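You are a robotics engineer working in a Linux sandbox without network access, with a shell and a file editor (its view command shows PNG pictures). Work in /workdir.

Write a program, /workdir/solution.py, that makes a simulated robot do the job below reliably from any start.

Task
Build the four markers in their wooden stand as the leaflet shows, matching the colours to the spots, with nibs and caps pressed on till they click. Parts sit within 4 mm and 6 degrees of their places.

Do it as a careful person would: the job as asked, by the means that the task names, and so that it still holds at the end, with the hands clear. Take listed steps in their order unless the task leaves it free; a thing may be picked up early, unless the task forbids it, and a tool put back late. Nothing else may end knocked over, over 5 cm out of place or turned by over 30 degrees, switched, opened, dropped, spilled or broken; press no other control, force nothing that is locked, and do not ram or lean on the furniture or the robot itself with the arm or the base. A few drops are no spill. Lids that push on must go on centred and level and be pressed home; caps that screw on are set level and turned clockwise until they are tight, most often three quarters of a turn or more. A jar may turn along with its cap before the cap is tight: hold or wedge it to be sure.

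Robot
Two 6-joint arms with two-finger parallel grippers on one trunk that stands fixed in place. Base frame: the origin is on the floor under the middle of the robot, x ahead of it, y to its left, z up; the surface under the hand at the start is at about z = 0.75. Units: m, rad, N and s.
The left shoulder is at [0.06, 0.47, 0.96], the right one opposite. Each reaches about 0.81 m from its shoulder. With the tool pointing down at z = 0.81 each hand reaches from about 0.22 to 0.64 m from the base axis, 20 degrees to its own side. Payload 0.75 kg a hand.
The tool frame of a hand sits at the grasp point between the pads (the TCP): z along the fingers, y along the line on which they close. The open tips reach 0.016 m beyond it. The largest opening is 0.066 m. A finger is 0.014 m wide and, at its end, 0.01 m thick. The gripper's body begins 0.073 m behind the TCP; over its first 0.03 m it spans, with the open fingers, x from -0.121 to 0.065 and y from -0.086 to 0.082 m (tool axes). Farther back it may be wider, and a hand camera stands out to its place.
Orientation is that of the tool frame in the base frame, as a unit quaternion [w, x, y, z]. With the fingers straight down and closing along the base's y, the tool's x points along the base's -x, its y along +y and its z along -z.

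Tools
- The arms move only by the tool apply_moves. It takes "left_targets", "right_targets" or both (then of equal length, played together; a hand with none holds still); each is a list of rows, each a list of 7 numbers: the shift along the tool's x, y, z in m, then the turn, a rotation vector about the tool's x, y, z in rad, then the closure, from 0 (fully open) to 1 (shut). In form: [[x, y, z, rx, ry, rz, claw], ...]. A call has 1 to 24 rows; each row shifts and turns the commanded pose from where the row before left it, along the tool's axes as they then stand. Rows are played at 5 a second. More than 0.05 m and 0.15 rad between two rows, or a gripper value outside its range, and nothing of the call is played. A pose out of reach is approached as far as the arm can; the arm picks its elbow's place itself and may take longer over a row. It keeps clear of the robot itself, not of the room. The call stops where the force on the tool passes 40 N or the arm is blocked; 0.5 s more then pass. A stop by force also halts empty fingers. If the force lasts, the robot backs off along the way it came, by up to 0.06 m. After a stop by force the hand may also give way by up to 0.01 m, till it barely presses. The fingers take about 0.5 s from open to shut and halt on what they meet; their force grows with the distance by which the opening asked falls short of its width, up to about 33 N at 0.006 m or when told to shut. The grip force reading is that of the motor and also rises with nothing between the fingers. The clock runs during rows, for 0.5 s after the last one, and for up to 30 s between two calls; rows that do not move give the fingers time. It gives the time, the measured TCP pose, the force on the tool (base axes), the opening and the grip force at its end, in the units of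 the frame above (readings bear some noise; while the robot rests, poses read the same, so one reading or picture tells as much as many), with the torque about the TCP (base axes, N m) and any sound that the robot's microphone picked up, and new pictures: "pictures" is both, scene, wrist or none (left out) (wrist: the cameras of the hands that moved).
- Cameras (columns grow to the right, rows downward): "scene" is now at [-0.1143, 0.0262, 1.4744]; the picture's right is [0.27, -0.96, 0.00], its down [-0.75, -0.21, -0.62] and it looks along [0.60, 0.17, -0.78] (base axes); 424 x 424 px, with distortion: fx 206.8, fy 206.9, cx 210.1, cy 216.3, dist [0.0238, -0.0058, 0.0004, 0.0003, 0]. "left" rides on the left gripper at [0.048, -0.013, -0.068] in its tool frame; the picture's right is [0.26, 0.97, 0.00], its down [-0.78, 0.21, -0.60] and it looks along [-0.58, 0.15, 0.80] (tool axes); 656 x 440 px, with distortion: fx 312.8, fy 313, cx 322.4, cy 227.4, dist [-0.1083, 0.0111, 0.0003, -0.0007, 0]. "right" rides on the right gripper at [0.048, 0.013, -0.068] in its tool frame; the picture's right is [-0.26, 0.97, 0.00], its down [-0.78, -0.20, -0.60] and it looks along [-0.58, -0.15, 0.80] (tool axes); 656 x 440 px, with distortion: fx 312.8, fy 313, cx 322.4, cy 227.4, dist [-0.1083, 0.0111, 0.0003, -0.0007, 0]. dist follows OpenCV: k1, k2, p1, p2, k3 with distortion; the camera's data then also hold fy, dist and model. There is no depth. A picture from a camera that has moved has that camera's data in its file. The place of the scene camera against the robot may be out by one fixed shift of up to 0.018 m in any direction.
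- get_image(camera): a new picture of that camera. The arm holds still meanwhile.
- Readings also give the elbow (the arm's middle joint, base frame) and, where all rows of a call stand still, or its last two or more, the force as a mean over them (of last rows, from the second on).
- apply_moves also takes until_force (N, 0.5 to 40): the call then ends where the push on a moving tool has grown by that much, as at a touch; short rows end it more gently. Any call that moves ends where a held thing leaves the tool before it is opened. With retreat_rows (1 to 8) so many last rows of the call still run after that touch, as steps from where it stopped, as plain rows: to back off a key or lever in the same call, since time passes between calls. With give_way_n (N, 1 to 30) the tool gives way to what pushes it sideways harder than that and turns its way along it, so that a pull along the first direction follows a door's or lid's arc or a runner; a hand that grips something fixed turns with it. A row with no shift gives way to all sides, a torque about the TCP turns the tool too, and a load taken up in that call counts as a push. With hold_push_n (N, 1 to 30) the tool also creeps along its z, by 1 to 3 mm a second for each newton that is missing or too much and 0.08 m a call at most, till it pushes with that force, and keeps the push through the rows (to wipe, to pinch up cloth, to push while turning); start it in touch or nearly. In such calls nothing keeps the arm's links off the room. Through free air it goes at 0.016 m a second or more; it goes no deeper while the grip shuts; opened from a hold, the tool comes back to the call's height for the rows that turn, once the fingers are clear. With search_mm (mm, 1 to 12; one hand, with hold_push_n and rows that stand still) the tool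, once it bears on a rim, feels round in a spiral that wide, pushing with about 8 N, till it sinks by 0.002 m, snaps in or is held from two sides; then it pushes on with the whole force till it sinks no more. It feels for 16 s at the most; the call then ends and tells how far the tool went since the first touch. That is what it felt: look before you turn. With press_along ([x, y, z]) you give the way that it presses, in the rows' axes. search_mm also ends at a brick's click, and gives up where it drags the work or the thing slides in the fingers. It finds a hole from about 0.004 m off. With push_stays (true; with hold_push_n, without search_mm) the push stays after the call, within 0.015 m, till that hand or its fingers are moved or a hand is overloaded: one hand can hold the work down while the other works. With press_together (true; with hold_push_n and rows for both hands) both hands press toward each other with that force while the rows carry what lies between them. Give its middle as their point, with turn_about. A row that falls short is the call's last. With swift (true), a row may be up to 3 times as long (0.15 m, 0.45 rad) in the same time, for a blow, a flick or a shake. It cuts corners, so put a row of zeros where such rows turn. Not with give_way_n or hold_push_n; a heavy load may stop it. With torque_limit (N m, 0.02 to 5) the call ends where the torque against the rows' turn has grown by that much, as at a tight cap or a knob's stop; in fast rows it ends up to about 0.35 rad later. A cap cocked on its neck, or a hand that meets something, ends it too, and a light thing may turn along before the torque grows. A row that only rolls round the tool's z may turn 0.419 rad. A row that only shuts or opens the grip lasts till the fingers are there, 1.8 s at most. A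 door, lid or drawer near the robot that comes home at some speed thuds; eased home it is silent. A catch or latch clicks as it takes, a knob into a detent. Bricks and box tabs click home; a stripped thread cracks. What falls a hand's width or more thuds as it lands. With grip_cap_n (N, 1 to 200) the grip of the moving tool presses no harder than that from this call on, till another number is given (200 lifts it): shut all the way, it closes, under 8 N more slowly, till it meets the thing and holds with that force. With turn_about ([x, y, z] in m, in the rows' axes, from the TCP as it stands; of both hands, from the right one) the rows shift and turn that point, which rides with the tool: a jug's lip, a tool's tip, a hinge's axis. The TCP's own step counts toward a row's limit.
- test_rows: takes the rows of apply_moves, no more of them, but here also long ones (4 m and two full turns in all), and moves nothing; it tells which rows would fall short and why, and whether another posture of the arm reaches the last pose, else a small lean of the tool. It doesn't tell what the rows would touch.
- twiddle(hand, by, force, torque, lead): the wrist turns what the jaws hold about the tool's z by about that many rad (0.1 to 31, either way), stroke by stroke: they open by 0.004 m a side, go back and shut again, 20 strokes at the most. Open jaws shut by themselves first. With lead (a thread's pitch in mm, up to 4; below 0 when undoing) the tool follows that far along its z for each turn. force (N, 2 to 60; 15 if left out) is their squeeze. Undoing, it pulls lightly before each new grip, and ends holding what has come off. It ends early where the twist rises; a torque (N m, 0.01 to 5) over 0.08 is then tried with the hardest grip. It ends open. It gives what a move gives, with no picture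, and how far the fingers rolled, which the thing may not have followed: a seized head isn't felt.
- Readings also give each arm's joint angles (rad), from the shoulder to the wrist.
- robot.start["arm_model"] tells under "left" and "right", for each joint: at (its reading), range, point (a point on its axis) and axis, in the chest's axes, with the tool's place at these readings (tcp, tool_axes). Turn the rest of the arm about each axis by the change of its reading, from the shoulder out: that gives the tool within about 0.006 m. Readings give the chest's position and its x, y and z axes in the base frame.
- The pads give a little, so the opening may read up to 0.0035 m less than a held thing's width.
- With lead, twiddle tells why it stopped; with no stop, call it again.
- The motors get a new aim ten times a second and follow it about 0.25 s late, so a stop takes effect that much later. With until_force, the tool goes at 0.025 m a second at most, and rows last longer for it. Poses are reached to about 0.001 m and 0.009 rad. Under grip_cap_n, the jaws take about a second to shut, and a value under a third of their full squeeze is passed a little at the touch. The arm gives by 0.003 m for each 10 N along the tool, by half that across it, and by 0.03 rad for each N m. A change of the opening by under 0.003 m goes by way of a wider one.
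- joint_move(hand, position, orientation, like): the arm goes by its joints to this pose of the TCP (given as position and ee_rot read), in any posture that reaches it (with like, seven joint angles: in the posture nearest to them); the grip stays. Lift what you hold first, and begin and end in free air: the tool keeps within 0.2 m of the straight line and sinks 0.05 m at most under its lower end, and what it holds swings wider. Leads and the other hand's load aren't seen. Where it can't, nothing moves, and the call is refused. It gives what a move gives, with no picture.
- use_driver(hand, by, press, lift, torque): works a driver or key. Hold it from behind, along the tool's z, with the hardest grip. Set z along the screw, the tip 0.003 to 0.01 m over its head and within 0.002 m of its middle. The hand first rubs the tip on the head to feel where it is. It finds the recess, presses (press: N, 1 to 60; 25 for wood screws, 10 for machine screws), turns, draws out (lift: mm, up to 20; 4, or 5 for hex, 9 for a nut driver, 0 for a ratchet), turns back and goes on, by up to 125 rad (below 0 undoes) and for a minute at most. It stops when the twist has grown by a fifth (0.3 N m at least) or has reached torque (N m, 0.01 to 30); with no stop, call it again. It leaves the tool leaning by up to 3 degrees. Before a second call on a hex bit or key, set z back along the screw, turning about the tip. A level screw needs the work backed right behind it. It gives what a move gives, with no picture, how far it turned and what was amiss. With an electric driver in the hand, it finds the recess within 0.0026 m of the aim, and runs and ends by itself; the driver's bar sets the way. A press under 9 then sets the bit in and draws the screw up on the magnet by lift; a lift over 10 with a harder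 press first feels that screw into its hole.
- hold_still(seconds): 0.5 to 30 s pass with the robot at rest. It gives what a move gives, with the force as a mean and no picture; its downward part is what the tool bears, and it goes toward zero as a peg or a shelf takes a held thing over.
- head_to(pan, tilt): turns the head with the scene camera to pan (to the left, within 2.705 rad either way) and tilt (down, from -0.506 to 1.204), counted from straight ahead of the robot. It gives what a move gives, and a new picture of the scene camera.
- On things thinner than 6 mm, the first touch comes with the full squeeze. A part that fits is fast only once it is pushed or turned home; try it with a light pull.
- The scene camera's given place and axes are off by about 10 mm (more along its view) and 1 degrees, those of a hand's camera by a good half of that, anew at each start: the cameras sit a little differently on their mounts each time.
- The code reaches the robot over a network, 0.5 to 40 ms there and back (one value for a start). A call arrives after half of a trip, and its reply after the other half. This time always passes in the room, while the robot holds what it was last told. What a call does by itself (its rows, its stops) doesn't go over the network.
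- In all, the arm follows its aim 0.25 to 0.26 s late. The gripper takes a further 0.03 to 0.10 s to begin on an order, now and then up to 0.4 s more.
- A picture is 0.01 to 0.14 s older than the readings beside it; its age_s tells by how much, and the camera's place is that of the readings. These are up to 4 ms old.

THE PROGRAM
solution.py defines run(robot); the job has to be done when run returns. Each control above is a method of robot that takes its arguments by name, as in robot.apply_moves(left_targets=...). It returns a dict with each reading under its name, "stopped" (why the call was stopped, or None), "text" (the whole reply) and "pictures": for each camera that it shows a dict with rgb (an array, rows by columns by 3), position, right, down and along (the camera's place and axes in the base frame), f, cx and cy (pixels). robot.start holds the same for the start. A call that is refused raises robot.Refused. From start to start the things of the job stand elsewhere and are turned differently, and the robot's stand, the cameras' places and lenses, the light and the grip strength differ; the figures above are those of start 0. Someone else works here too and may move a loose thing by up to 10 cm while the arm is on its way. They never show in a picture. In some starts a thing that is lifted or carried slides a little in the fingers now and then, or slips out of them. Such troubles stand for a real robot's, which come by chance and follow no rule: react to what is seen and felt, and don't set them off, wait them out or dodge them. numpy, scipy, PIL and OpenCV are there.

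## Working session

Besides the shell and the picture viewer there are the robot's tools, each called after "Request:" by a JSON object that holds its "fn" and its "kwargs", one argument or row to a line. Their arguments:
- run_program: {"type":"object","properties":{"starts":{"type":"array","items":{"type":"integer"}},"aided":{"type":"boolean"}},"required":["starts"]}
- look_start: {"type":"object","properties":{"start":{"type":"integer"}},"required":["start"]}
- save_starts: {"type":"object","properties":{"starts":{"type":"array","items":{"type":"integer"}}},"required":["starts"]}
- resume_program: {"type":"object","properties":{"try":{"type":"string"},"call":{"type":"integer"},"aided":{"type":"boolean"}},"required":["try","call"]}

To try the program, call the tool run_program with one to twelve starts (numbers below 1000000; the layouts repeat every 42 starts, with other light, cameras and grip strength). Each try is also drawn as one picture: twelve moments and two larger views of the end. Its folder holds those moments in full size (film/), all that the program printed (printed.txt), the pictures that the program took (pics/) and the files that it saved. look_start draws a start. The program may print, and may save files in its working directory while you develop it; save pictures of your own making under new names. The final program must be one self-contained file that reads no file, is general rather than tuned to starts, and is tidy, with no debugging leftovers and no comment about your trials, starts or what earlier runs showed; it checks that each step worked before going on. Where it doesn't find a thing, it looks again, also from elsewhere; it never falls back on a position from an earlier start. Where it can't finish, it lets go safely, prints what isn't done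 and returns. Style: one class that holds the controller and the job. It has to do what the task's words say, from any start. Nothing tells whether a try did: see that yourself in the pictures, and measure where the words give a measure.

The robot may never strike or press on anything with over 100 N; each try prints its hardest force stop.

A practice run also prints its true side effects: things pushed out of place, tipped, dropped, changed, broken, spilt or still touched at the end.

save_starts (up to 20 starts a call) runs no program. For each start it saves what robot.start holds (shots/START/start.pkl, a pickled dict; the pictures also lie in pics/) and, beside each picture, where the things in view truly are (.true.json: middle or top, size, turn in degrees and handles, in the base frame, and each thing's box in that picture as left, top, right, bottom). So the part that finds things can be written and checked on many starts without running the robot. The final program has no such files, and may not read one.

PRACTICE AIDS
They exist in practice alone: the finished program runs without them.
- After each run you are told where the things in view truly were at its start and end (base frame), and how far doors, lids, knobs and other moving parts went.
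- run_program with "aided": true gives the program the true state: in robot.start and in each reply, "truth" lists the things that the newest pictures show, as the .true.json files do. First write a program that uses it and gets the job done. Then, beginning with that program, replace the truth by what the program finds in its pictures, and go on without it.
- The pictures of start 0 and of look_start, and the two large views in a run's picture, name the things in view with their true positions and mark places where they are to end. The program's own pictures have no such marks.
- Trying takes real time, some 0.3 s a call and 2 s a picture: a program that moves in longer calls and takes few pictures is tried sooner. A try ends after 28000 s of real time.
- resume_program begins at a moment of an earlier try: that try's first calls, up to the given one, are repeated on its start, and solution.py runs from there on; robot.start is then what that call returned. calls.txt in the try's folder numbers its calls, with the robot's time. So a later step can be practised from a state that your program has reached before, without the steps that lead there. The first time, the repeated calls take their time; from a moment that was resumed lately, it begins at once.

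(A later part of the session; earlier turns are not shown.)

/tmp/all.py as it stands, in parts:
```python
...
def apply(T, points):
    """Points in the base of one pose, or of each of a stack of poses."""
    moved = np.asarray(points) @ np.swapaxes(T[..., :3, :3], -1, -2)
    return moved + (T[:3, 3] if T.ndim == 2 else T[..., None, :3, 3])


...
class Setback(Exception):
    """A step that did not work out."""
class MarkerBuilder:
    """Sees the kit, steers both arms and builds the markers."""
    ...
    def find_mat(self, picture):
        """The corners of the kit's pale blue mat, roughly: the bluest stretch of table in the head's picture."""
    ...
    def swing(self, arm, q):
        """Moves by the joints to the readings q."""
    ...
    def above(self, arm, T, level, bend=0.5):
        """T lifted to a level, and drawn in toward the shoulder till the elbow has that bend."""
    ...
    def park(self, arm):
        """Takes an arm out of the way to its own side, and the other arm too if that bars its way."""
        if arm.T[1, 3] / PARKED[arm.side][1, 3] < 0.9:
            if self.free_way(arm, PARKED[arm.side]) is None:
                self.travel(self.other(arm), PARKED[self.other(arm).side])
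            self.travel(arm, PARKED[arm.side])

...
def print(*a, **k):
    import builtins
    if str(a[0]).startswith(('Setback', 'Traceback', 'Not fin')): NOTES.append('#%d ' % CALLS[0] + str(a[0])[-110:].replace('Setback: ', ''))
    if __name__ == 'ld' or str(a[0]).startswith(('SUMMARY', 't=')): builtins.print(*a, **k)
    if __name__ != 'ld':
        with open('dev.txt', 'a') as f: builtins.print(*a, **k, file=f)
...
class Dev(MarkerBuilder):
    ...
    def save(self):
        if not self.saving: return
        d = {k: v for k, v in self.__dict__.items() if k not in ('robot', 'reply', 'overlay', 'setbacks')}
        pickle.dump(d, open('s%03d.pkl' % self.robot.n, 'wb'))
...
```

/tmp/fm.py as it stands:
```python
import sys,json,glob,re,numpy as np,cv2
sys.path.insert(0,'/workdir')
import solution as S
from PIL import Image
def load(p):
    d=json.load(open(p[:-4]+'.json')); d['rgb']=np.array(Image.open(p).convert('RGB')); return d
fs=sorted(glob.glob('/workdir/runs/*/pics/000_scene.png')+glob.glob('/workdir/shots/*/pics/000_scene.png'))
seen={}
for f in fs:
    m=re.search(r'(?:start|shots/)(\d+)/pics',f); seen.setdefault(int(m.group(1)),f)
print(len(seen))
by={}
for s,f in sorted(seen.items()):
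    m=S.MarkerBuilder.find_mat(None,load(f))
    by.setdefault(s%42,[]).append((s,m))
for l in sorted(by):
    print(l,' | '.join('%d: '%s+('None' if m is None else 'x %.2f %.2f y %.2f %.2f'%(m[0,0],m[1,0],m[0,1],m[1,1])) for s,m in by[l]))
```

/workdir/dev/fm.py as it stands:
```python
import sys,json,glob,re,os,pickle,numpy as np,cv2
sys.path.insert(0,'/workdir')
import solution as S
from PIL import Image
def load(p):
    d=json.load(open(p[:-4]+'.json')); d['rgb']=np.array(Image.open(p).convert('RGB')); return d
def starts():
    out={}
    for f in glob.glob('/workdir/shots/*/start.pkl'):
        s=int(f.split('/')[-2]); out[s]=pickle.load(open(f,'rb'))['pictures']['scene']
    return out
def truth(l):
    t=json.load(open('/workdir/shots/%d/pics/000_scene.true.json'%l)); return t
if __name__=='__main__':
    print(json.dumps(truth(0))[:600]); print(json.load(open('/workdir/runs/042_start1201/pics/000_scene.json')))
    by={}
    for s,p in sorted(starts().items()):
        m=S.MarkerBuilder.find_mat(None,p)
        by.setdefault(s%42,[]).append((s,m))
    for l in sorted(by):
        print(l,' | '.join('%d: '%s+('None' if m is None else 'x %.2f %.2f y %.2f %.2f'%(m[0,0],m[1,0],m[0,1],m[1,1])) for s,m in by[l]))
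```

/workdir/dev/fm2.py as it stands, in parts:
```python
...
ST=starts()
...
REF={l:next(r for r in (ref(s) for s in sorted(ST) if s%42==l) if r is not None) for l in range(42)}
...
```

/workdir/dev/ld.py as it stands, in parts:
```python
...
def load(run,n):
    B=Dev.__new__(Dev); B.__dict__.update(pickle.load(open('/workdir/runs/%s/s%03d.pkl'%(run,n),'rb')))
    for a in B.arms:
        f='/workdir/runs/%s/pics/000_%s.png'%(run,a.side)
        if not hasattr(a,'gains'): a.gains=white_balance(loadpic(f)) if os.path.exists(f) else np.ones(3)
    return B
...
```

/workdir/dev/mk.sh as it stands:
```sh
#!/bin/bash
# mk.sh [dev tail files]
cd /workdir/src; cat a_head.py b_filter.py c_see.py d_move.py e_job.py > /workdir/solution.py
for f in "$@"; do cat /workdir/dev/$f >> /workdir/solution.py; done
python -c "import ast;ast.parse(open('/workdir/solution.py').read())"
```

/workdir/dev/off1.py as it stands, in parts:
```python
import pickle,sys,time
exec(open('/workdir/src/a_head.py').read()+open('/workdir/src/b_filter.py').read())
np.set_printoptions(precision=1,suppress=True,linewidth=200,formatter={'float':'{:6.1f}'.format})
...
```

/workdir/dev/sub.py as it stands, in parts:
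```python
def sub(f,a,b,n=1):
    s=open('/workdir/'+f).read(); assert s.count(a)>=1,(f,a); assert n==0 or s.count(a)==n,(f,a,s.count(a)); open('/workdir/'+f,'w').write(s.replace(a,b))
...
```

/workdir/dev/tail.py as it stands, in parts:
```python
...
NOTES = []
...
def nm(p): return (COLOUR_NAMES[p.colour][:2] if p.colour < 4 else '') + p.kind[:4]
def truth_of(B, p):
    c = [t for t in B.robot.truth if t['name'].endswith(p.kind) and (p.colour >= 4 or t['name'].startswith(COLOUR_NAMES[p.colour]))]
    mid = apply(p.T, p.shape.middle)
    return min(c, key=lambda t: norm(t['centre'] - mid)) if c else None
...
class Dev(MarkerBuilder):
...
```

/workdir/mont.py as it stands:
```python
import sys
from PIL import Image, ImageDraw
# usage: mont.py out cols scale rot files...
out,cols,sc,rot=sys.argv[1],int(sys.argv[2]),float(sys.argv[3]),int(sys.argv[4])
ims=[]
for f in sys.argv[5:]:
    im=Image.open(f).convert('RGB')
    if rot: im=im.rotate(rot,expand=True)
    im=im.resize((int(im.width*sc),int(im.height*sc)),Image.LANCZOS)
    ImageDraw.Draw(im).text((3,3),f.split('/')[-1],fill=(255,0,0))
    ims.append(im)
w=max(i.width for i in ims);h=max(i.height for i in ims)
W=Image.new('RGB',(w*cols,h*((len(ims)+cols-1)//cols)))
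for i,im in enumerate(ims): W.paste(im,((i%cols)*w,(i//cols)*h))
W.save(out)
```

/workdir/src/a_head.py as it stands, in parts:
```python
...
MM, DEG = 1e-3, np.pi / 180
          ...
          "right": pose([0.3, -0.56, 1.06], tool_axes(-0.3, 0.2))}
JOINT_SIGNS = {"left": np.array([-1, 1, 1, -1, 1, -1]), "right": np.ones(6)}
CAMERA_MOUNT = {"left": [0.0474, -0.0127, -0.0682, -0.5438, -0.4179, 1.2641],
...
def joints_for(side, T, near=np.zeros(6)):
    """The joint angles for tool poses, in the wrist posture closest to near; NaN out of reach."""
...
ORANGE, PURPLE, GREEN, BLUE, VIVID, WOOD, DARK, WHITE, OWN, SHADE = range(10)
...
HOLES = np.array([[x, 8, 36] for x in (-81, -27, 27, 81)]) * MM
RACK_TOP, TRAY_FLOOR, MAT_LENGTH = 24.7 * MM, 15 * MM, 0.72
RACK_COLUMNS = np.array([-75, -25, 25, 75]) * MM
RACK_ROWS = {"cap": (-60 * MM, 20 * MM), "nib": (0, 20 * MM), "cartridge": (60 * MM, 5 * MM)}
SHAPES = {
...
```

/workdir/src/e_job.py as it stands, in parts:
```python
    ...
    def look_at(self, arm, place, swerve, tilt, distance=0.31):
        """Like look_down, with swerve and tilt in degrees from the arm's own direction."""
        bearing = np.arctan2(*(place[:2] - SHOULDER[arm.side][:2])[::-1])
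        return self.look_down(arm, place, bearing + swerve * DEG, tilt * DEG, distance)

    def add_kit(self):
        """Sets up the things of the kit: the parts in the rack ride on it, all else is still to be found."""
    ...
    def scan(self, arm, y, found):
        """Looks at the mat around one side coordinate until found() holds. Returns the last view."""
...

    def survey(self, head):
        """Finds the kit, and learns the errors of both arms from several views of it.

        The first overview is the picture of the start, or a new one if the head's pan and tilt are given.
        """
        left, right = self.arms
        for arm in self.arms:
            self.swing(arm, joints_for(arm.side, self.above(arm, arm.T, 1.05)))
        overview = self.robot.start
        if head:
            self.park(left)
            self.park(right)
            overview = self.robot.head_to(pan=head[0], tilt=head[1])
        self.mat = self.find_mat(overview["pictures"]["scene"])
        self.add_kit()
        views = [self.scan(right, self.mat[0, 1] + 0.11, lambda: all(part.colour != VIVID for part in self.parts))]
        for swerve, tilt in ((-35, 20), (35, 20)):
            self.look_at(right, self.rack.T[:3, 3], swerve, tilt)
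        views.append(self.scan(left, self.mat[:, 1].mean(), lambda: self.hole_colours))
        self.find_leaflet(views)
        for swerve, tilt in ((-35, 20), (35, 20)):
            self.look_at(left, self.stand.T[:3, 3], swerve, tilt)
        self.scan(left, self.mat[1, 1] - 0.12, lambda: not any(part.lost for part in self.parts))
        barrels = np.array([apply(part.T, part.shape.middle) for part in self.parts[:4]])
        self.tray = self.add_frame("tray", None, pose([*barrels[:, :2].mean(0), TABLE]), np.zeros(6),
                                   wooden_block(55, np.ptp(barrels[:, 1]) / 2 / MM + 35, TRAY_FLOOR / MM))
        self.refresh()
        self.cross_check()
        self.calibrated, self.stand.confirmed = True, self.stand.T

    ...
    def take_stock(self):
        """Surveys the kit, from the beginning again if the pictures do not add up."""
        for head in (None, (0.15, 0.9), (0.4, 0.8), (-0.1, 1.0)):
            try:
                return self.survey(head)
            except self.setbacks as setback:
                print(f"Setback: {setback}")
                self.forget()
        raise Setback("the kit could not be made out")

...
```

```bash
cd /workdir; cat dev/fm2.py | head -40; python - <<'E'
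import json,glob,numpy as np,os
R=[]
for d in sorted(glob.glob('shots/*'),key=lambda s:int(s.split('/')[1])):
    n=int(d.split('/')[1])
    th={}
    for c in ('scene','left','right'):
        for t in json.load(open(f'{d}/pics/000_{c}.true.json'))['things']: th[t['name']]=t
    caps=[t['centre'] for k,t in th.items() if k.endswith('cap') or 'nib' in k or 'cartridge' in k]
    bar=[t['centre'] for k,t in th.items() if 'barrel' in k]
    st=th.get('marker stand',{}).get('centre',[np.nan]*3)
    R.append([n%42,*(np.mean(caps,0)[:2] if caps else [np.nan]*2),*st[:2],*(np.mean(bar,0)[:2] if bar else [np.nan]*2),len(caps),len(bar)])
R=np.array(R)
np.set_printoptions(precision=2,suppress=True,linewidth=150)
print(np.nanpercentile(R,[0,5,50,95,100],axis=0))
print(sorted(th))
E
```

```text
import sys; sys.path.insert(0,'/workdir/dev')
from fm import *
from solution import *
ST=starts()
def ref(s):
    t=json.load(open('/workdir/shots/%d/pics/000_scene.true.json'%s))['things']
    for u in t:
        if u['name']=='green ink cartridge': return np.array(u['centre'][:2])
        if u['name']=='orange ink cartridge': return np.array(u['centre'][:2])+[0,.05]
        if u['name']=='purple ink cartridge': return np.array(u['centre'][:2])+[0,.15]
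REF={l:next(r for r in (ref(s) for s in sorted(ST) if s%42==l) if r is not None) for l in range(42)}
def report(fn,name):
    rows=[];bad=[]
    for s,p in sorted(ST.items()):
        m=fn(p)
        if m is None: bad.append((s,None)); continue
        rows.append([s,*(m-REF[s%42]).ravel()])
    R=np.array(rows); med=np.median(R[:,1:],0)
    print(name,len(R),'median',med.round(3),'min',R[:,1:].min(0).round(3),'max',R[:,1:].max(0).round(3),'none',bad)
    for r in R:
        if abs(r[1:]-med)[[1,3]].max()>.05: print('  ',int(r[0]),r[1:].round(2))
if __name__=='__main__':
    report(lambda p:S.MarkerBuilder.find_mat(None,p),'now')
    # stand and tray relative to the reference
    d=[]
    for l in range(42):
        t={u['name']:u for u in json.load(open('/workdir/shots/%d/pics/000_scene.true.json'%l))['things']}
        if 'marker stand' in t: d.append(np.array(t['marker stand']['centre'][:2])-REF[l])
    d=np.array(d); print('stand',d.min(0),d.max(0))
[[ 0.    0.32 -0.25  0.29 -0.    0.31  0.24  8.    4.  ]
 [ 2.    0.32 -0.25  0.34  0.02  0.31  0.25  8.    4.  ]
 [18.    0.37 -0.15  0.39  0.11  0.36  0.35  8.    4.  ]
 [39.    0.52 -0.05  0.56  0.21  0.51  0.45  8.    4.  ]
 [41.    0.52 -0.05  0.58  0.23  0.51  0.45  8.    4.  ]]
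['blue ink cartridge', 'blue marker barrel', 'green ink cartridge', 'green marker barrel', 'green round cap', 'marker nib', 'marker stand', 'orange ink cartridge', 'orange marker barrel', 'orange round cap', 'purple ink cartridge', 'purple marker barrel', 'purple round cap']
```

```bash
cd /workdir/dev; cat fm.py | head -20; cat > fm4.py <<'E'
import sys; sys.path.insert(0,'/workdir/dev')
from fm2 import *
np.set_printoptions(precision=3,suppress=True,linewidth=150)
R=[]
for s,p in sorted(ST.items()):
    pos,al=np.array(p['position']),np.array(p['along'])
    g=pos+al*(0.75-pos[2])/al[2]
    m=S.MarkerBuilder.find_mat(None,p)
    R.append([*(g[:2]-REF[s%42]),*(m-REF[s%42]).ravel(),*(g[:2]-m.mean(0)),*m.ravel()])
print(np.percentile(R,[0,5,50,95,100],axis=0))
E
python fm4.py; cd ..; python mont.py /tmp/a.png 2 1 0 runs/065_start115748/pics/000_left.png runs/065_start115748/pics/000_right.png
```

```text
import sys,json,glob,re,os,pickle,numpy as np,cv2
sys.path.insert(0,'/workdir')
import solution as S
from PIL import Image
def load(p):
    d=json.load(open(p[:-4]+'.json')); d['rgb']=np.array(Image.open(p).convert('RGB')); return d
def starts():
    out={}
    for f in glob.glob('/workdir/shots/*/start.pkl'):
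        s=int(f.split('/')[-2]); out[s]=pickle.load(open(f,'rb'))['pictures']['scene']
    return out
def truth(l):
    t=json.load(open('/workdir/shots/%d/pics/000_scene.true.json'%l)); return t
if __name__=='__main__':
    print(json.dumps(truth(0))[:600]); print(json.load(open('/workdir/runs/042_start1201/pics/000_scene.json')))
    by={}
    for s,p in sorted(starts().items()):
        m=S.MarkerBuilder.find_mat(None,p)
        by.setdefault(s%42,[]).append((s,m))
    for l in sorted(by):
[[-0.308  0.027 -0.22  -0.21   0.065  0.47  -0.275 -0.134  0.2   -0.34   0.435  0.34 ]
 [-0.246  0.074 -0.21  -0.19   0.09   0.49  -0.221 -0.103  0.215 -0.315  0.485  0.365]
 [-0.051  0.146 -0.19  -0.17   0.115  0.51  -0.019 -0.026  0.24  -0.23   0.55   0.455]
 [ 0.24   0.254 -0.145 -0.145  0.145  0.535  0.278  0.087  0.38  -0.135  0.685  0.55 ]
 [ 0.392  0.362 -0.12  -0.13   0.17   0.555  0.421  0.183  0.42  -0.115  0.735  0.575]]
```

View /tmp/a.png

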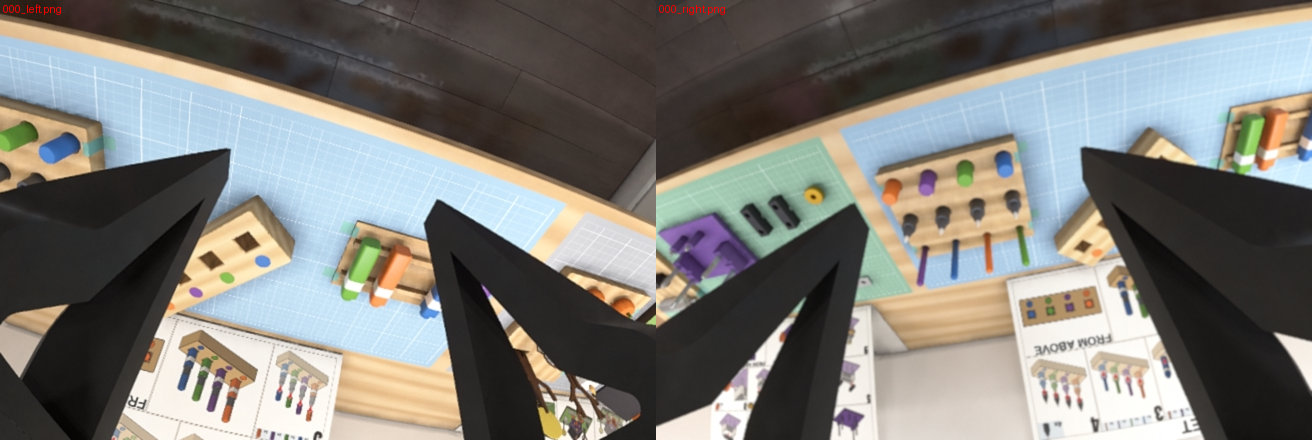

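```bash
cd /workdir; cat /tmp/m1.py; for s in 117303 126589; do echo == $s; cat runs/065_start$s/printed.txt; wc -l runs/065_start$s/calls.txt; ls runs/065_start$s/pics/*.png | wc -l; done; sed -n 175,332p src/e_job.py
```

```text
import glob,os,sys,json,numpy as np
from PIL import Image, ImageDraw
runs=sorted(glob.glob('/workdir/runs/%s_start*'%sys.argv[1]))[int(sys.argv[2]):int(sys.argv[3])]
W=Image.new('RGB',(4*394,264*((len(runs)+3)//4)))
for i,r in enumerate(runs):
    P=sorted(glob.glob(r+'/pics/*.png'),key=lambda f:int(os.path.basename(f).split('_')[0]))
    im=Image.open(P[-1]).convert('RGB').rotate(180).resize((394,264),Image.LANCZOS)
    ImageDraw.Draw(im).text((3,3),r.split("start")[1]+' '+os.path.basename(P[-1]),fill=(255,0,0)); W.paste(im,((i%4)*394,(i//4)*264))
W.save('/tmp/m1.png')
== 117303
Setback: the nib or its seat has shifted
Setback: the nib is not where it was
880 runs/065_start117303/calls.txt
218
== 126589
Setback: the hand met something on its way to the purple cartridge
Setback: the orange cap did not go in
718 runs/065_start126589/calls.txt
177
                raise Setback(f"the {name_of(part)} is not where it was")
            gap = self.clearance(self.hand_balls(arm), goal(0), self.touchable(part, plan.opening))
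            if shifted(planned, part.T) or gap < -2 * MM:
                raise Setback(f"things have shifted around the {name_of(part)}")
        come_down(0, 6 * MM)
        self.close_gently(arm)
        if not -4 * MM < arm.width - 2 * RADIUS[part.kind] < 2 * MM:
            part.lost = part.parent is None or part.failures > 0
            raise Setback(f"the fingers did not close on the {name_of(part)}")
        self.take_hold(arm, part)
        self.rise(arm, arm.T[2, 3] + LIFT[part.kind], 6 * MM)
        self.look(arm)

    def take_hold(self, arm, part):
        """The pads centre the part between them and turn it flat against themselves."""
        T = inv(arm.T) @ part.T
        axis = T[:3, 2] * [1, 0, 1] / norm(T[:3, 2] * [1, 0, 1])
        across = np.array([0.0, 1.0, 0.0])
        held = pose(T[:3, 3] * [1, 0, 1], np.c_[np.cross(across, axis), across, axis])
        arm.held = part
        part.strayed |= part.parent is None
        self.put(part, arm, held, np.zeros(6))
        pinch = part.T @ pose(-(axis @ held[:3, 3]) * UP)
        self.loosen(part, np.array([0.7 * MM, 0.3 * MM, 0.7 * MM, 0.7 * DEG, 1.2 * DEG, 0.5 * DEG]), pinch)

    def tool_over(self, plan, height):
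        """The tool's pose that holds the part at a height over its seat."""
        T = seat_pose(plan.seat)
        spin = yaw_of(inv(T) @ plan.end @ plan.part.base)
        if plan.part.kind == "barrel":
            spin = np.round(spin / (90 * DEG)) * 90 * DEG
        return raised(T @ upright(yaw=spin), height) @ inv(plan.part.base)

    def miss(self, plan):
        """From the seat to the lower end of the part."""
        return plan.part.T[:3, 3] - seat_pose(plan.seat)[:3, 3]

    def line_up(self, plan):
        """Brings the part to just above its seat, with the other hand looking on from the side."""
        arm, part, seat = plan.arm, plan.part, plan.seat
        place, grip = seat_pose(seat), part.base
        self.park(self.other(arm))
        tallest = max([top_of(other) for other in self.parts if other.hole is not None] + [place[2, 3] + seat.entry])
        self.travel(arm, self.above(arm, self.tool_over(plan, tallest + 22 * MM - place[2, 3]), 0))
        side = self.side_view(arm, place[:3, 3] + (seat.entry + 10 * MM) * UP, self.tool_over(plan, plan.drop))
        watchers = [arm]
        if side is not None:
            self.travel(self.other(arm), side)
            self.play(self.other(arm), [self.other(arm).command] * 2)
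            watchers.append(self.other(arm))
        heights = [None, seat.entry + 12 * MM] + 3 * [seat.gate + 4 * MM]
        stand_seen = seat.hole is None
        for count, height in enumerate(heights):
            if count > 2:
                self.drive(arm, self.tool_over(plan, height + 5 * MM), 5 * MM)
            if count:
                self.drive(arm, self.tool_over(plan, height), (15 if count == 1 else 5) * MM)
            self.unsettle(part, 0.3, 0.4)
            for watcher in watchers[-1 if count > 1 else 0:]:
                if watcher is not arm:
                    self.loosen(part, spread(0, 0, lift=4))
                self.look(watcher)
                stand_seen = stand_seen or self.stand.seen
            if part.seen is False and seat.parent:
                raise Setback(f"the {name_of(part)} cannot be made out in the hand")
            if self.stand.seen is False or not stand_seen or shifted(self.stand.confirmed, self.stand.T):
                self.stand.lost = True
                raise Setback("the stand is not where it was")
            if shifted(place, seat_pose(seat)) or shifted(grip, part.base):
                raise Setback(f"the {name_of(part)} or its seat has shifted")
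            if count > 1 and norm(self.miss(plan)[:2]) < 1.5 * MM:
                break
        return watchers[-1]

    def clicked_home(self, plan):
        return self.clicked and self.miss(plan)[2] < 12 * MM

    def feed(self, plan, heights):
        """Lowers the part through the heights, and wiggles it wherever it does not follow."""
        arm, part, seat = plan.arm, plan.part, plan.seat
        aim, goals = arm.q, [self.tool_over(plan, seat.gate + 2 * MM)]

        def stuck():
            return not self.clicked_home(plan) and self.miss(plan)[2] > max(height, 0) + 3.5 * MM

        for height in heights:
            goal = self.tool_over(plan, height)
            aim, goals = self.steer(arm, aim, goals + [goal], 4 * MM), []
            if stuck() and self.miss(plan)[2] < max(seat.drops) + MM:
                return
            back = np.arctan2(*-self.miss(plan)[1::-1])
            for swerve in (0, 120, 240, 60, 300, 180) if seat.gate else ():
                if stuck():
                    aside = pose(turn(UP * (back + swerve * DEG)) @ [2.5 * MM, 0, 0])
                    aim = self.steer(arm, aim, [aside @ goal], 2 * MM)
            if stuck():
                # Both ends of a cap look alike, so one that was picked up loose may be upside down.
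                if part.strayed and part.kind == "cap" and self.miss(plan)[2] > seat.gate - 4 * MM:
                    part.base = part.base @ motion([0, 0, LENGTH[part.kind], 0, np.pi, 0])
                raise Setback(f"the {name_of(part)} did not go in")
            if self.clicked_home(plan):
                return
            self.clicked = False

    def lower(self, plan):
        """Lowers the part into its seat. Nibs and caps are pressed ever harder till they click."""
        pressed = plan.seat.hole is not None and plan.part.kind in PRESSED
        end = -MM if pressed else plan.drop
        heights = [*np.arange(plan.seat.gate - 8 * MM, end + 4 * MM, -12 * MM), end]
        self.clicked = False
        try:
            self.feed(plan, heights + pressed * [*np.arange(-4, -26, -3) * MM])
        except Setback:
            if not (plan.arm.held and self.clicked_home(plan)):
                raise
        self.play(plan.arm, [self.command_for(plan.arm, plan.arm.q)])
        if pressed and not self.clicked:
            raise Setback(f"the {name_of(plan.part)} did not click")

    def let_go(self, plan):
        """Opens the fingers and lifts them clear of the part, which now rides on its seat."""
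        arm, part, seat = plan.arm, plan.part, plan.seat
        spin = np.round(yaw_of(inv(seat_pose(seat)) @ part.T) / (90 * DEG)) * 90 * DEG
        if seat.hole is None:
            deviations = IN_RACK if seat.parent else spread(2, 0.1, 0.2, 3)
        else:
            deviations = IN_STAND if part.kind == "barrel" else ON_BARREL
        arm.held, part.hole, part.clicked_at = None, seat.hole, seat.hole
        self.put(part, seat.parent, seat.base @ upright(yaw=spin), deviations)
        self.unsettle(self.stand, 1, 0.5)
        self.set_opening(arm, 2 * RADIUS[part.kind] + 10 * MM)
        self.rise(arm, top_of(part) + 32 * MM)
        self.set_opening(arm, FULL_OPENING)

    def move(self, plan):
        """Takes a part to its seat and makes sure that it is there."""
        part = plan.part
        if part.parent is not plan.arm:
            self.pick(plan)
        watcher = self.line_up(plan)
        self.stand.confirmed = self.stand.T
        self.lower(plan)
        self.let_go(plan)
        self.look(watcher)
        if part.seen is False:
            part.lost, part.hole = True, None
            raise Setback(f"the {name_of(part)} did not stay in its place")

    def regroup(self):
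        """After a setback: frees the hands and lifts them clear."""
        for arm in self.arms:
            with suppress(*self.setbacks):
                if not arm.held and arm.opening == 0:
                    self.set_opening(arm, arm.width + 14 * MM)
                self.rise(arm, min(arm.T[2, 3] + 60 * MM, 0.95), 6 * MM)
                if not arm.held:
                    self.set_opening(arm, FULL_OPENING)
```

```bash
cd /workdir; python /tmp/m1.py 065 0 12; cat /tmp/m2.py; python /tmp/m2.py 065 0 12 2>&1 | tail -3
```

```text
import glob,os,sys,json,numpy as np
from PIL import Image, ImageDraw
runs=sorted(glob.glob('/workdir/runs/%s_start*'%sys.argv[1]))[int(sys.argv[2]):int(sys.argv[3])]
W=Image.new('RGB',(4*394,264*((len(runs)+3)//4)))
for i,r in enumerate(runs):
    P=sorted(glob.glob(r+'/pics/*.png'),key=lambda f:int(os.path.basename(f).split('_')[0]))[3:]
    N=[int(os.path.basename(f).split('_')[0]) for f in P]
    pairs=[k+1 for k in range(len(P)-1) if N[k+1]-N[k]==1]
    f=P[pairs[-16-2*("95518" in r)]]
    im=Image.open(f).convert('RGB').rotate(180).resize((394,264),Image.LANCZOS)
    ImageDraw.Draw(im).text((3,3),r.split("start")[1]+' '+os.path.basename(f)+' %d'%len(pairs),fill=(255,0,0)); W.paste(im,((i%4)*394,(i//4)*264))
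W.save('/tmp/m2.png')
    f=P[pairs[-16-2*("95518" in r)]]
        ~~~~~^^^^^^^^^^^^^^^^^^^^^^
IndexError: list index out of range
```

View /tmp/m1.png

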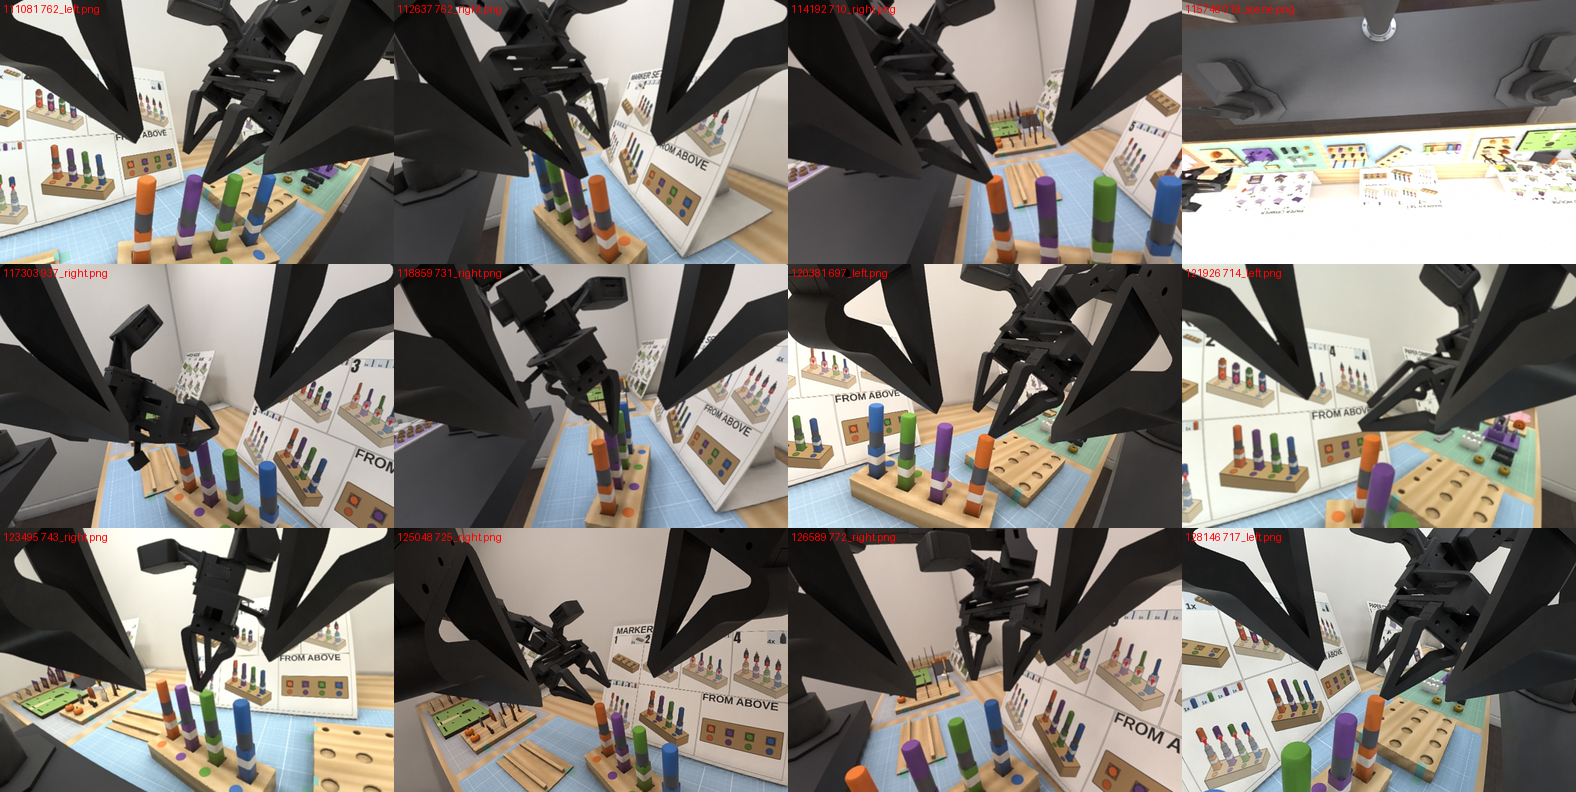

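```bash
cd /workdir; python - <<'E'
import glob,os
from PIL import Image, ImageDraw
r='runs/065_start117303'
P=sorted(glob.glob(r+'/pics/*.png'),key=lambda f:int(os.path.basename(f).split('_')[0]))[3:]
print(len(P))
Q=P[98:182:2]
W=Image.new('RGB',(7*230,154*6))
for i,f in enumerate(Q):
    im=Image.open(f).convert('RGB').rotate(180).resize((230,154),Image.LANCZOS)
    ImageDraw.Draw(im).text((3,3),os.path.basename(f),fill=(255,0,0)); W.paste(im,((i%7)*230,(i//7)*154))
W.save('/tmp/a.png')
E
```

```text
215
```

View /tmp/a.png

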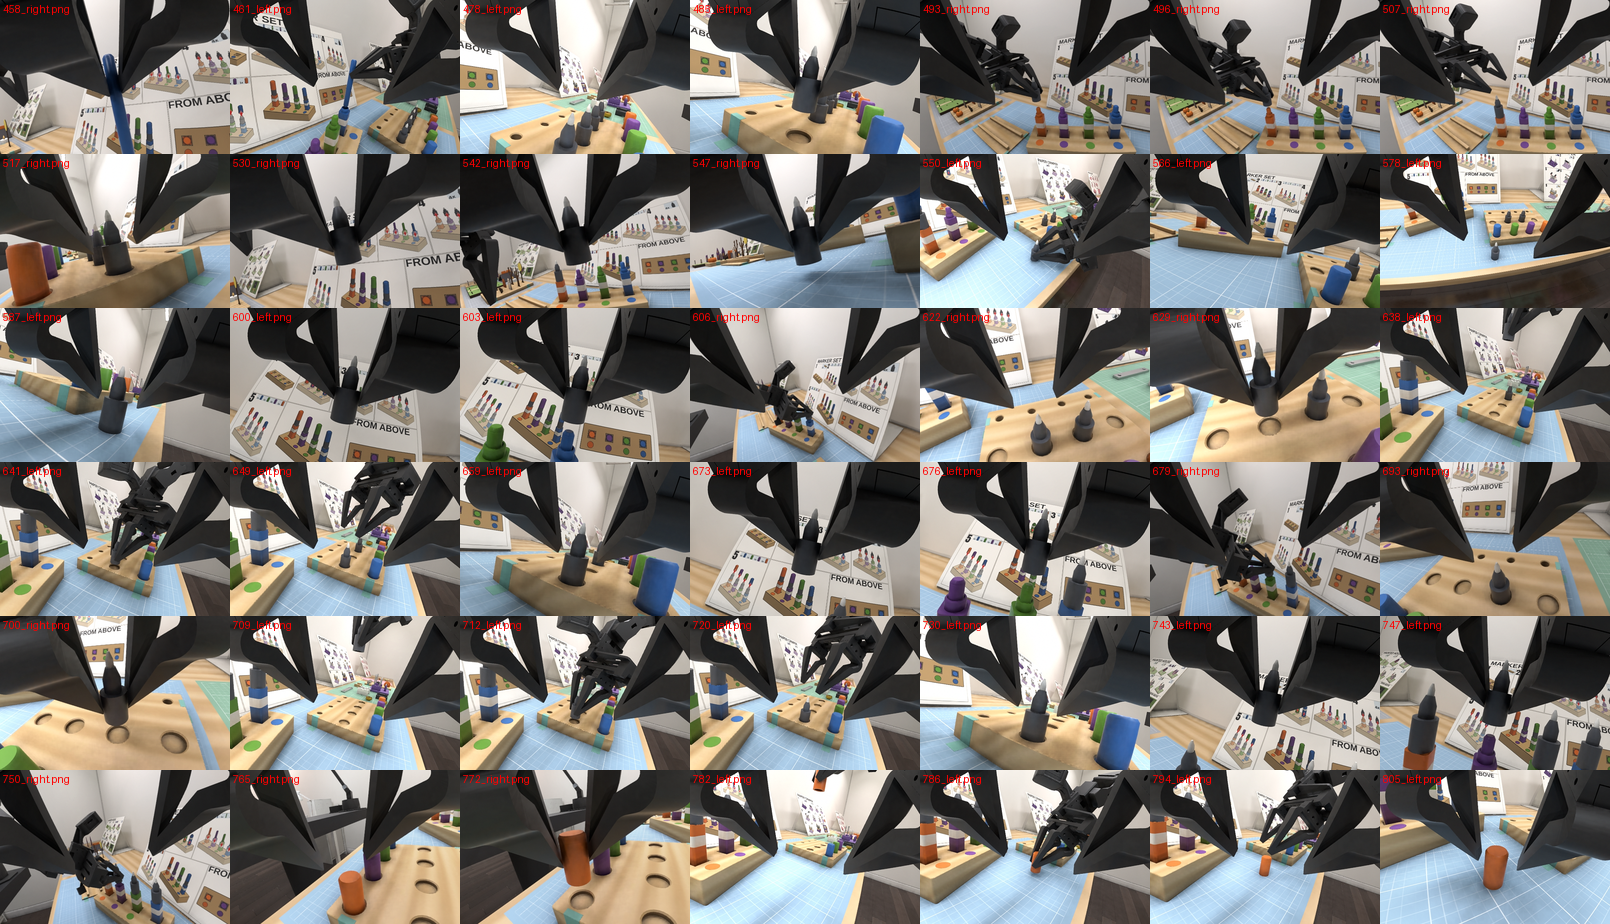

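```bash
cd /workdir; cat dev/sub.py; python - <<'E'
import sys; sys.path.insert(0,'/workdir/dev')
from sub import *
sub('src/a_head.py','''RACK_TOP, TRAY_FLOOR, MAT_LENGTH = 24.7 * MM, 15 * MM, 0.72
''','''RACK_TOP, TRAY_FLOOR, MAT_LENGTH = 24.7 * MM, 15 * MM, 0.72
MAT_ABOUT_RACK = np.array([[-130, -95], [175, 585]]) * MM
''')
sub('src/a_head.py','''JOINT_SIGNS = {''','''SHARED_REACH = np.array([[0.25, -0.25], [0.6, 0.25]])
JOINT_SIGNS = {''')
sub('src/e_job.py','''    def survey(self, head):
        """Finds the kit, and learns the errors of both arms from several views of it.

        The first overview is the picture of the start, or a new one if the head's pan and tilt are given.
        """
        left, right = self.arms
        for arm in self.arms:
            self.swing(arm, joints_for(arm.side, self.above(arm, arm.T, 1.05)))
        overview = self.robot.start
        if head:
            self.park(left)
            self.park(right)
            overview = self.robot.head_to(pan=head[0], tilt=head[1])
        self.mat = self.find_mat(overview["pictures"]["scene"])
        self.add_kit()
        views = [self.scan(right, self.mat[0, 1] + 0.11, lambda: all(part.colour != VIVID for part in self.parts))]
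        for swerve, tilt in ((-35, 20), (35, 20)):
            self.look_at(right, self.rack.T[:3, 3], swerve, tilt)
''','''    def overview(self, attempt):
        """Where to look for the kit: on its mat as the head sees it or, every other time, wherever both arms reach."""
        if attempt % 2:
            return SHARED_REACH
        reply = self.robot.start
        if attempt:
            for arm in self.arms:
                self.park(arm)
            reply = self.robot.head_to(pan=0.15, tilt=1.1 - 0.15 * attempt)
        return self.find_mat(reply["pictures"]["scene"])

    def survey(self, attempt):
        """Finds the kit, and learns the errors of both arms from several views of it."""
        left, right = self.arms
        for arm in self.arms:
            self.swing(arm, joints_for(arm.side, self.above(arm, arm.T, 1.05)))
        self.mat = self.overview(attempt)
        self.add_kit()
        views = [self.scan(right, self.mat[0, 1] + 0.11, lambda: all(part.colour != VIVID for part in self.parts))]
        for swerve, tilt in ((-35, 20), (35, 20)):
            self.look_at(right, self.rack.T[:3, 3], swerve, tilt)
        self.mat = self.rack.T[:2, 3] + MAT_ABOUT_RACK
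''')
sub('src/e_job.py','''        for head in (None, (0.15, 0.9), (0.4, 0.8), (-0.1, 1.0)):
            try:
                return self.survey(head)
''','''        for attempt in range(6):
            try:
                return self.survey(attempt)
''')
E
cat dev/tail.py | head -120; sed -n 40,75p src/b_filter.py
```

```text
def sub(f,a,b,n=1):
    s=open('/workdir/'+f).read(); assert s.count(a)>=1,(f,a); assert n==0 or s.count(a)==n,(f,a,s.count(a)); open('/workdir/'+f,'w').write(s.replace(a,b))
def cut(f,a,b,new):
    s=open('/workdir/'+f).read(); i=s.index(a); j=s.index(b,i); open('/workdir/'+f,'w').write(s[:i]+new+s[j:])


# ============================ development tail
import pickle, os, time, glob, traceback
np.set_printoptions(precision=1, suppress=True, linewidth=200, formatter={'float': '{:.1f}'.format})
import sys, types
sys.modules['devmod'] = types.ModuleType('devmod'); sys.modules['devmod'].Record = Record; Record.__module__ = 'devmod'
NOTES = []
def print(*a, **k):
    import builtins
    if str(a[0]).startswith(('Setback', 'Traceback', 'Not fin')): NOTES.append('#%d ' % CALLS[0] + str(a[0])[-110:].replace('Setback: ', ''))
    if __name__ == 'ld' or str(a[0]).startswith(('SUMMARY', 't=')): builtins.print(*a, **k)
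    if __name__ != 'ld':
        with open('dev.txt', 'a') as f: builtins.print(*a, **k, file=f)
CALLS = [0]
def truth_pose(t):
    R = turn(UP * t['yaw'] * DEG)
    if t['name'].endswith('barrel') and t['tilt'] > 45: R = R @ turn([-np.pi / 2, 0, 0])
    return pose(np.array(t['centre']) - R[:, 2] * t['size'][2] / 2, R)
def draw(B, view, sc=2):
    im = cv2.resize((view.image * 255).astype(np.uint8), None, fx=sc, fy=sc, interpolation=cv2.INTER_CUBIC)
    for t in B.solids():
        if t.kind == 'palm': continue
        e = visible_edges(view, view.camera.T, t, [s for s in B.solids() if s is not view.camera.parent.palm])
        if not len(e.points): continue
        find_edges(view, e, 3); _, w, _ = edge_errors(view, inv(view.camera.T) @ t.T, e, .8)
        for p, k in zip(e.pixels, w): cv2.circle(im, tuple(int(round(x)) for x in (p + .5) * sc - .5), 1, (0, 255, 0) if k > .5 else (255, 0, 0), -1)
    return im
class Proxy:
    def __init__(self, robot, n=0):
        self.r, self.n, self.start, self.Refused, self.truth, self.t, self.log = robot, n, robot.start, robot.Refused, {}, 0, []
    def __getattr__(self, name):
        def call(*a, **k):
            try: m = getattr(self.r, name)(*a, **k)
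            except self.Refused as e:
                self.log.append((self.n, 'refused', k, str(e))); print('   refused after #%d' % self.n, e); NOTES.append('#%d refused' % self.n); raise
            self.n += 1; CALLS[0] = self.n
            self.last = m
            if m.get('truth'): self.truth = m['truth']
            self.t = m.get('t', self.t)
            self.log.append((self.n, name, k, {a: b for a, b in m.items() if a not in ('pictures', 'arm_model')}))
            extra = [l for l in m.get('text', '').split('\n') if l and not l.startswith(('t:', 'left_', 'right_', 'chest', 'head', 'left joints allow', 'right joints allow', 'stops so far'))]
            if name != 'get_image' and (extra or m.get('stopped')): print('   #%d' % self.n, m.get('stopped'), extra)
            return m
        return call
def nm(p): return (COLOUR_NAMES[p.colour][:2] if p.colour < 4 else '') + p.kind[:4]
def truth_of(B, p):
    c = [t for t in B.robot.truth if t['name'].endswith(p.kind) and (p.colour >= 4 or t['name'].startswith(COLOUR_NAMES[p.colour]))]
    mid = apply(p.T, p.shape.middle)
    return min(c, key=lambda t: norm(t['centre'] - mid)) if c else None
def err(B, p):
    t = truth_of(B, p)
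    return '%s e%s' % (nm(p), (apply(p.T, p.shape.middle) - t['centre']) * 1000) + ' z%.0f t%s' % (t['centre'][2] * 1000 - 750 - t['size'][2] * 500, t['tilt']) if t else nm(p) + ' ?'
class Dev(MarkerBuilder):
    verbose, focus, overlay, saving = 1, None, False, True
    def look(self, arm):
        T0 = arm.T.copy(); t0 = time.process_time()
        self.shares = {}
        view = super().look(arm)
        if self.overlay and self.overlay(self.robot.n): cv2.imwrite('/tmp/o%03d.jpg' % self.robot.n, draw(self, view)[..., ::-1])
        if self.verbose:
            f = self.focus
            print(' #%d look %s jump%s' % (self.robot.n, arm.side[0], (arm.T[:3, 3] - T0[:3, 3]) * 1000), 'R%s S%s n%d' % (*('?YN'[(t.seen is not None) + (t.seen is False)] for t in (self.rack, self.stand)), sum(bool(p.seen) for p in self.parts)), 'miss', [nm(p) for p in self.parts if p.seen is False],
                  '' if f is None else '%s sh%s' % (err(self, f), self.shares.get(id(f))), err(self, self.stand) if not self.stand.lost else '')
        return view
    def match(self, view, thing, least=GOOD_FIT, guess=None):
        s = super().match(view, thing, least, guess)
        if self.verbose > 2: print('      match', nm(thing), 'least %.2f' % least, guess is not None, s and round(float(s), 2))
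        if hasattr(self, 'shares'): self.shares[id(thing)] = s and round(float(s), 2)
        return s
    def steer(self, arm, q, goals, pace):
        r = super().steer(arm, q, goals, pace)
        if self.verbose > 1 or getattr(self, 'lowering', 0):
            print(' #%d steer miss%s rot%s F%s' % (self.robot.n, (arm.T[:3, 3] - goals[-1][:3, 3]) * 1000, step_between(goals[-1], arm.T)[3:] / DEG, self.reply[arm.side + '_force']), self.miss(self.job) * 1000 if getattr(self, 'lowering', 0) else '')
        return r
    def move(self, plan):
        self.focus, self.job = plan.part, plan
        self.save()
        print('MOVE #%d' % self.robot.n, nm(plan.part), plan.arm.side, 'tilt %.0f h %.0f drop %.0f hole %s merit %.2f t=%.0f' % (np.arccos(-plan.grip[2, 2]) / DEG, plan.grip[2, 3] * 1000, plan.drop * 1000, plan.seat.hole, plan.merit, self.robot.t))
        return super().move(plan)
    def lower(self, plan):
        t = truth_of(self, plan.part)
        print('  LOWER #%d est miss' % self.robot.n, self.miss(plan)[:2] * 1000)
        self.lowering = 1
        try: return super().lower(plan)
        finally: self.lowering = 0
    def search(self, thing):
        print('SEARCH #%d' % self.robot.n, nm(thing)); self.focus = thing
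        super().search(thing)
        print('FOUND #%d' % self.robot.n, err(self, thing), thing.parent and thing.parent.kind, thing.hole)
    def regroup(self):
        self.save(); print('REGROUP #%d' % self.robot.n)
        return super().regroup()
    def save(self):
        if not self.saving: return
        d = {k: v for k, v in self.__dict__.items() if k not in ('robot', 'reply', 'overlay', 'setbacks')}
        pickle.dump(d, open('s%03d.pkl' % self.robot.n, 'wb'))
def begin(robot, resume=None):
    if resume:
        B = Dev.__new__(Dev); B.__dict__.update(pickle.load(open('/workdir/runs/%s/s%03d.pkl' % resume, 'rb'))); B.robot = Proxy(robot, resume[1]); B.setbacks = Setback, robot.Refused
        if 'left_width' in robot.start: B.read(robot.start)
    else:
        B = Dev(Proxy(robot)); B.robot.log.append((0, 'start', {}, {a: b for a, b in robot.start.items() if a not in ('pictures', 'arm_model')}))
    return B
def run(robot):
    B = begin(robot, RESUME)
    try: main(B)
    except Exception: print(traceback.format_exc()[-700:])
    finally: print('SUMMARY', [l for l in NOTES]); pickle.dump(B.robot.log, open('log.pkl', 'wb')); print('t=%.0f calls=%d cpu=%.0f' % (B.robot.t, B.robot.n, time.process_time()))

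class MarkerBuilder:
    """Sees the kit, steers both arms and builds the markers."""

    def __init__(self, robot):
        self.robot, self.reply, self.clicked = robot, robot.start, False
        self.setbacks, self.dice = (Setback, robot.Refused), np.random.default_rng(0)
        self.forget()

    def forget(self):
        """Starts with no knowledge but the last readings."""
        self.state, self.covariance = np.zeros(0), np.zeros((0, 0))
        self.frames, self.parts, self.calibrated, self.caution = [], [], False, 1
        self.mat = self.stand = self.rack = self.tray = self.leaflet = self.hole_colours = None
        self.arms = [self.add_arm(side) for side in SHOULDER]
        self.read(self.reply)
        for arm in self.arms:
            arm.command = self.command_for(arm, arm.q)

    # ---------------------------------------------------------------------------------- the filter

    def add_slots(self, deviations):
        """Adds unknowns to the filter and returns their places in its state."""
        slots = len(self.state) + np.arange(len(deviations))
        self.state = np.pad(self.state, (0, len(slots)))
        self.covariance = np.pad(self.covariance, (0, len(slots)))
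        self.covariance[slots, slots] = np.square(deviations)
        return slots

    def add_frame(self, kind, parent, base, deviations, shape=None, colour=VIVID):
        """Adds a rigid thing whose pose on its parent is base, give or take the deviations."""
        frame = Record(kind=kind, parent=parent, base=base, slots=self.add_slots(deviations), T=None,
                       shape=shape, colour=colour, lost=False, seen=None)
        self.frames.append(frame)
        return frame
```

```bash
cd /workdir/dev; ./mk.sh; python - <<'E'
import sys; sys.path.insert(0,'/workdir/dev')
from fm2 import *
print({l:tuple((REF[l]-[0.06,0.075]).round(2).tolist()) for l in REF})
E
cat > x11.py <<'E'
RESUME=None
def no_mat(self, picture): raise Setback("forced no mat")
Dev.find_mat = no_mat
def main(B):
    B.saving=False
    B.take_stock()
    e=[norm(apply(p.T,p.shape.middle)-truth_of(B,p)['centre'])*1000 for p in [B.stand]+B.parts if truth_of(B,p)]
    NOTES.append('pics %d maxerr %.0f n%d unseen %s leaflet %s' % (sum(x[1]=='get_image' for x in B.robot.log), max(e), len(e), [nm(p) for p in B.parts if p.lost], (B.leaflet.T[:2,3]-B.rack.T[:2,3])*1000))
E
./mk.sh tail.py x11.py
```

```text
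{0: (0.46, -0.08), 1: (0.31, -0.03), 2: (0.46, -0.08), 3: (0.36, -0.18), 4: (0.36, -0.13), 5: (0.36, -0.13), 6: (0.51, -0.13), 7: (0.31, -0.18), 8: (0.36, -0.08), 9: (0.36, -0.08), 10: (0.31, -0.18), 11: (0.36, -0.13), 12: (0.36, -0.18), 13: (0.41, -0.13), 14: (0.46, -0.08), 15: (0.36, -0.03), 16: (0.36, -0.13), 17: (0.41, -0.18), 18: (0.36, -0.08), 19: (0.36, -0.13), 20: (0.41, -0.23), 21: (0.36, -0.13), 22: (0.46, -0.08), 23: (0.41, -0.23), 24: (0.46, -0.18), 25: (0.31, -0.13), 26: (0.51, -0.18), 27: (0.46, -0.13), 28: (0.41, -0.18), 29: (0.36, -0.23), 30: (0.36, -0.18), 31: (0.36, -0.13), 32: (0.46, -0.08), 33: (0.36, -0.13), 34: (0.36, -0.18), 35: (0.36, -0.03), 36: (0.36, -0.08), 37: (0.46, -0.18), 38: (0.51, -0.23), 39: (0.51, -0.13), 40: (0.36, -0.18), 41: (0.36, -0.03)}
```

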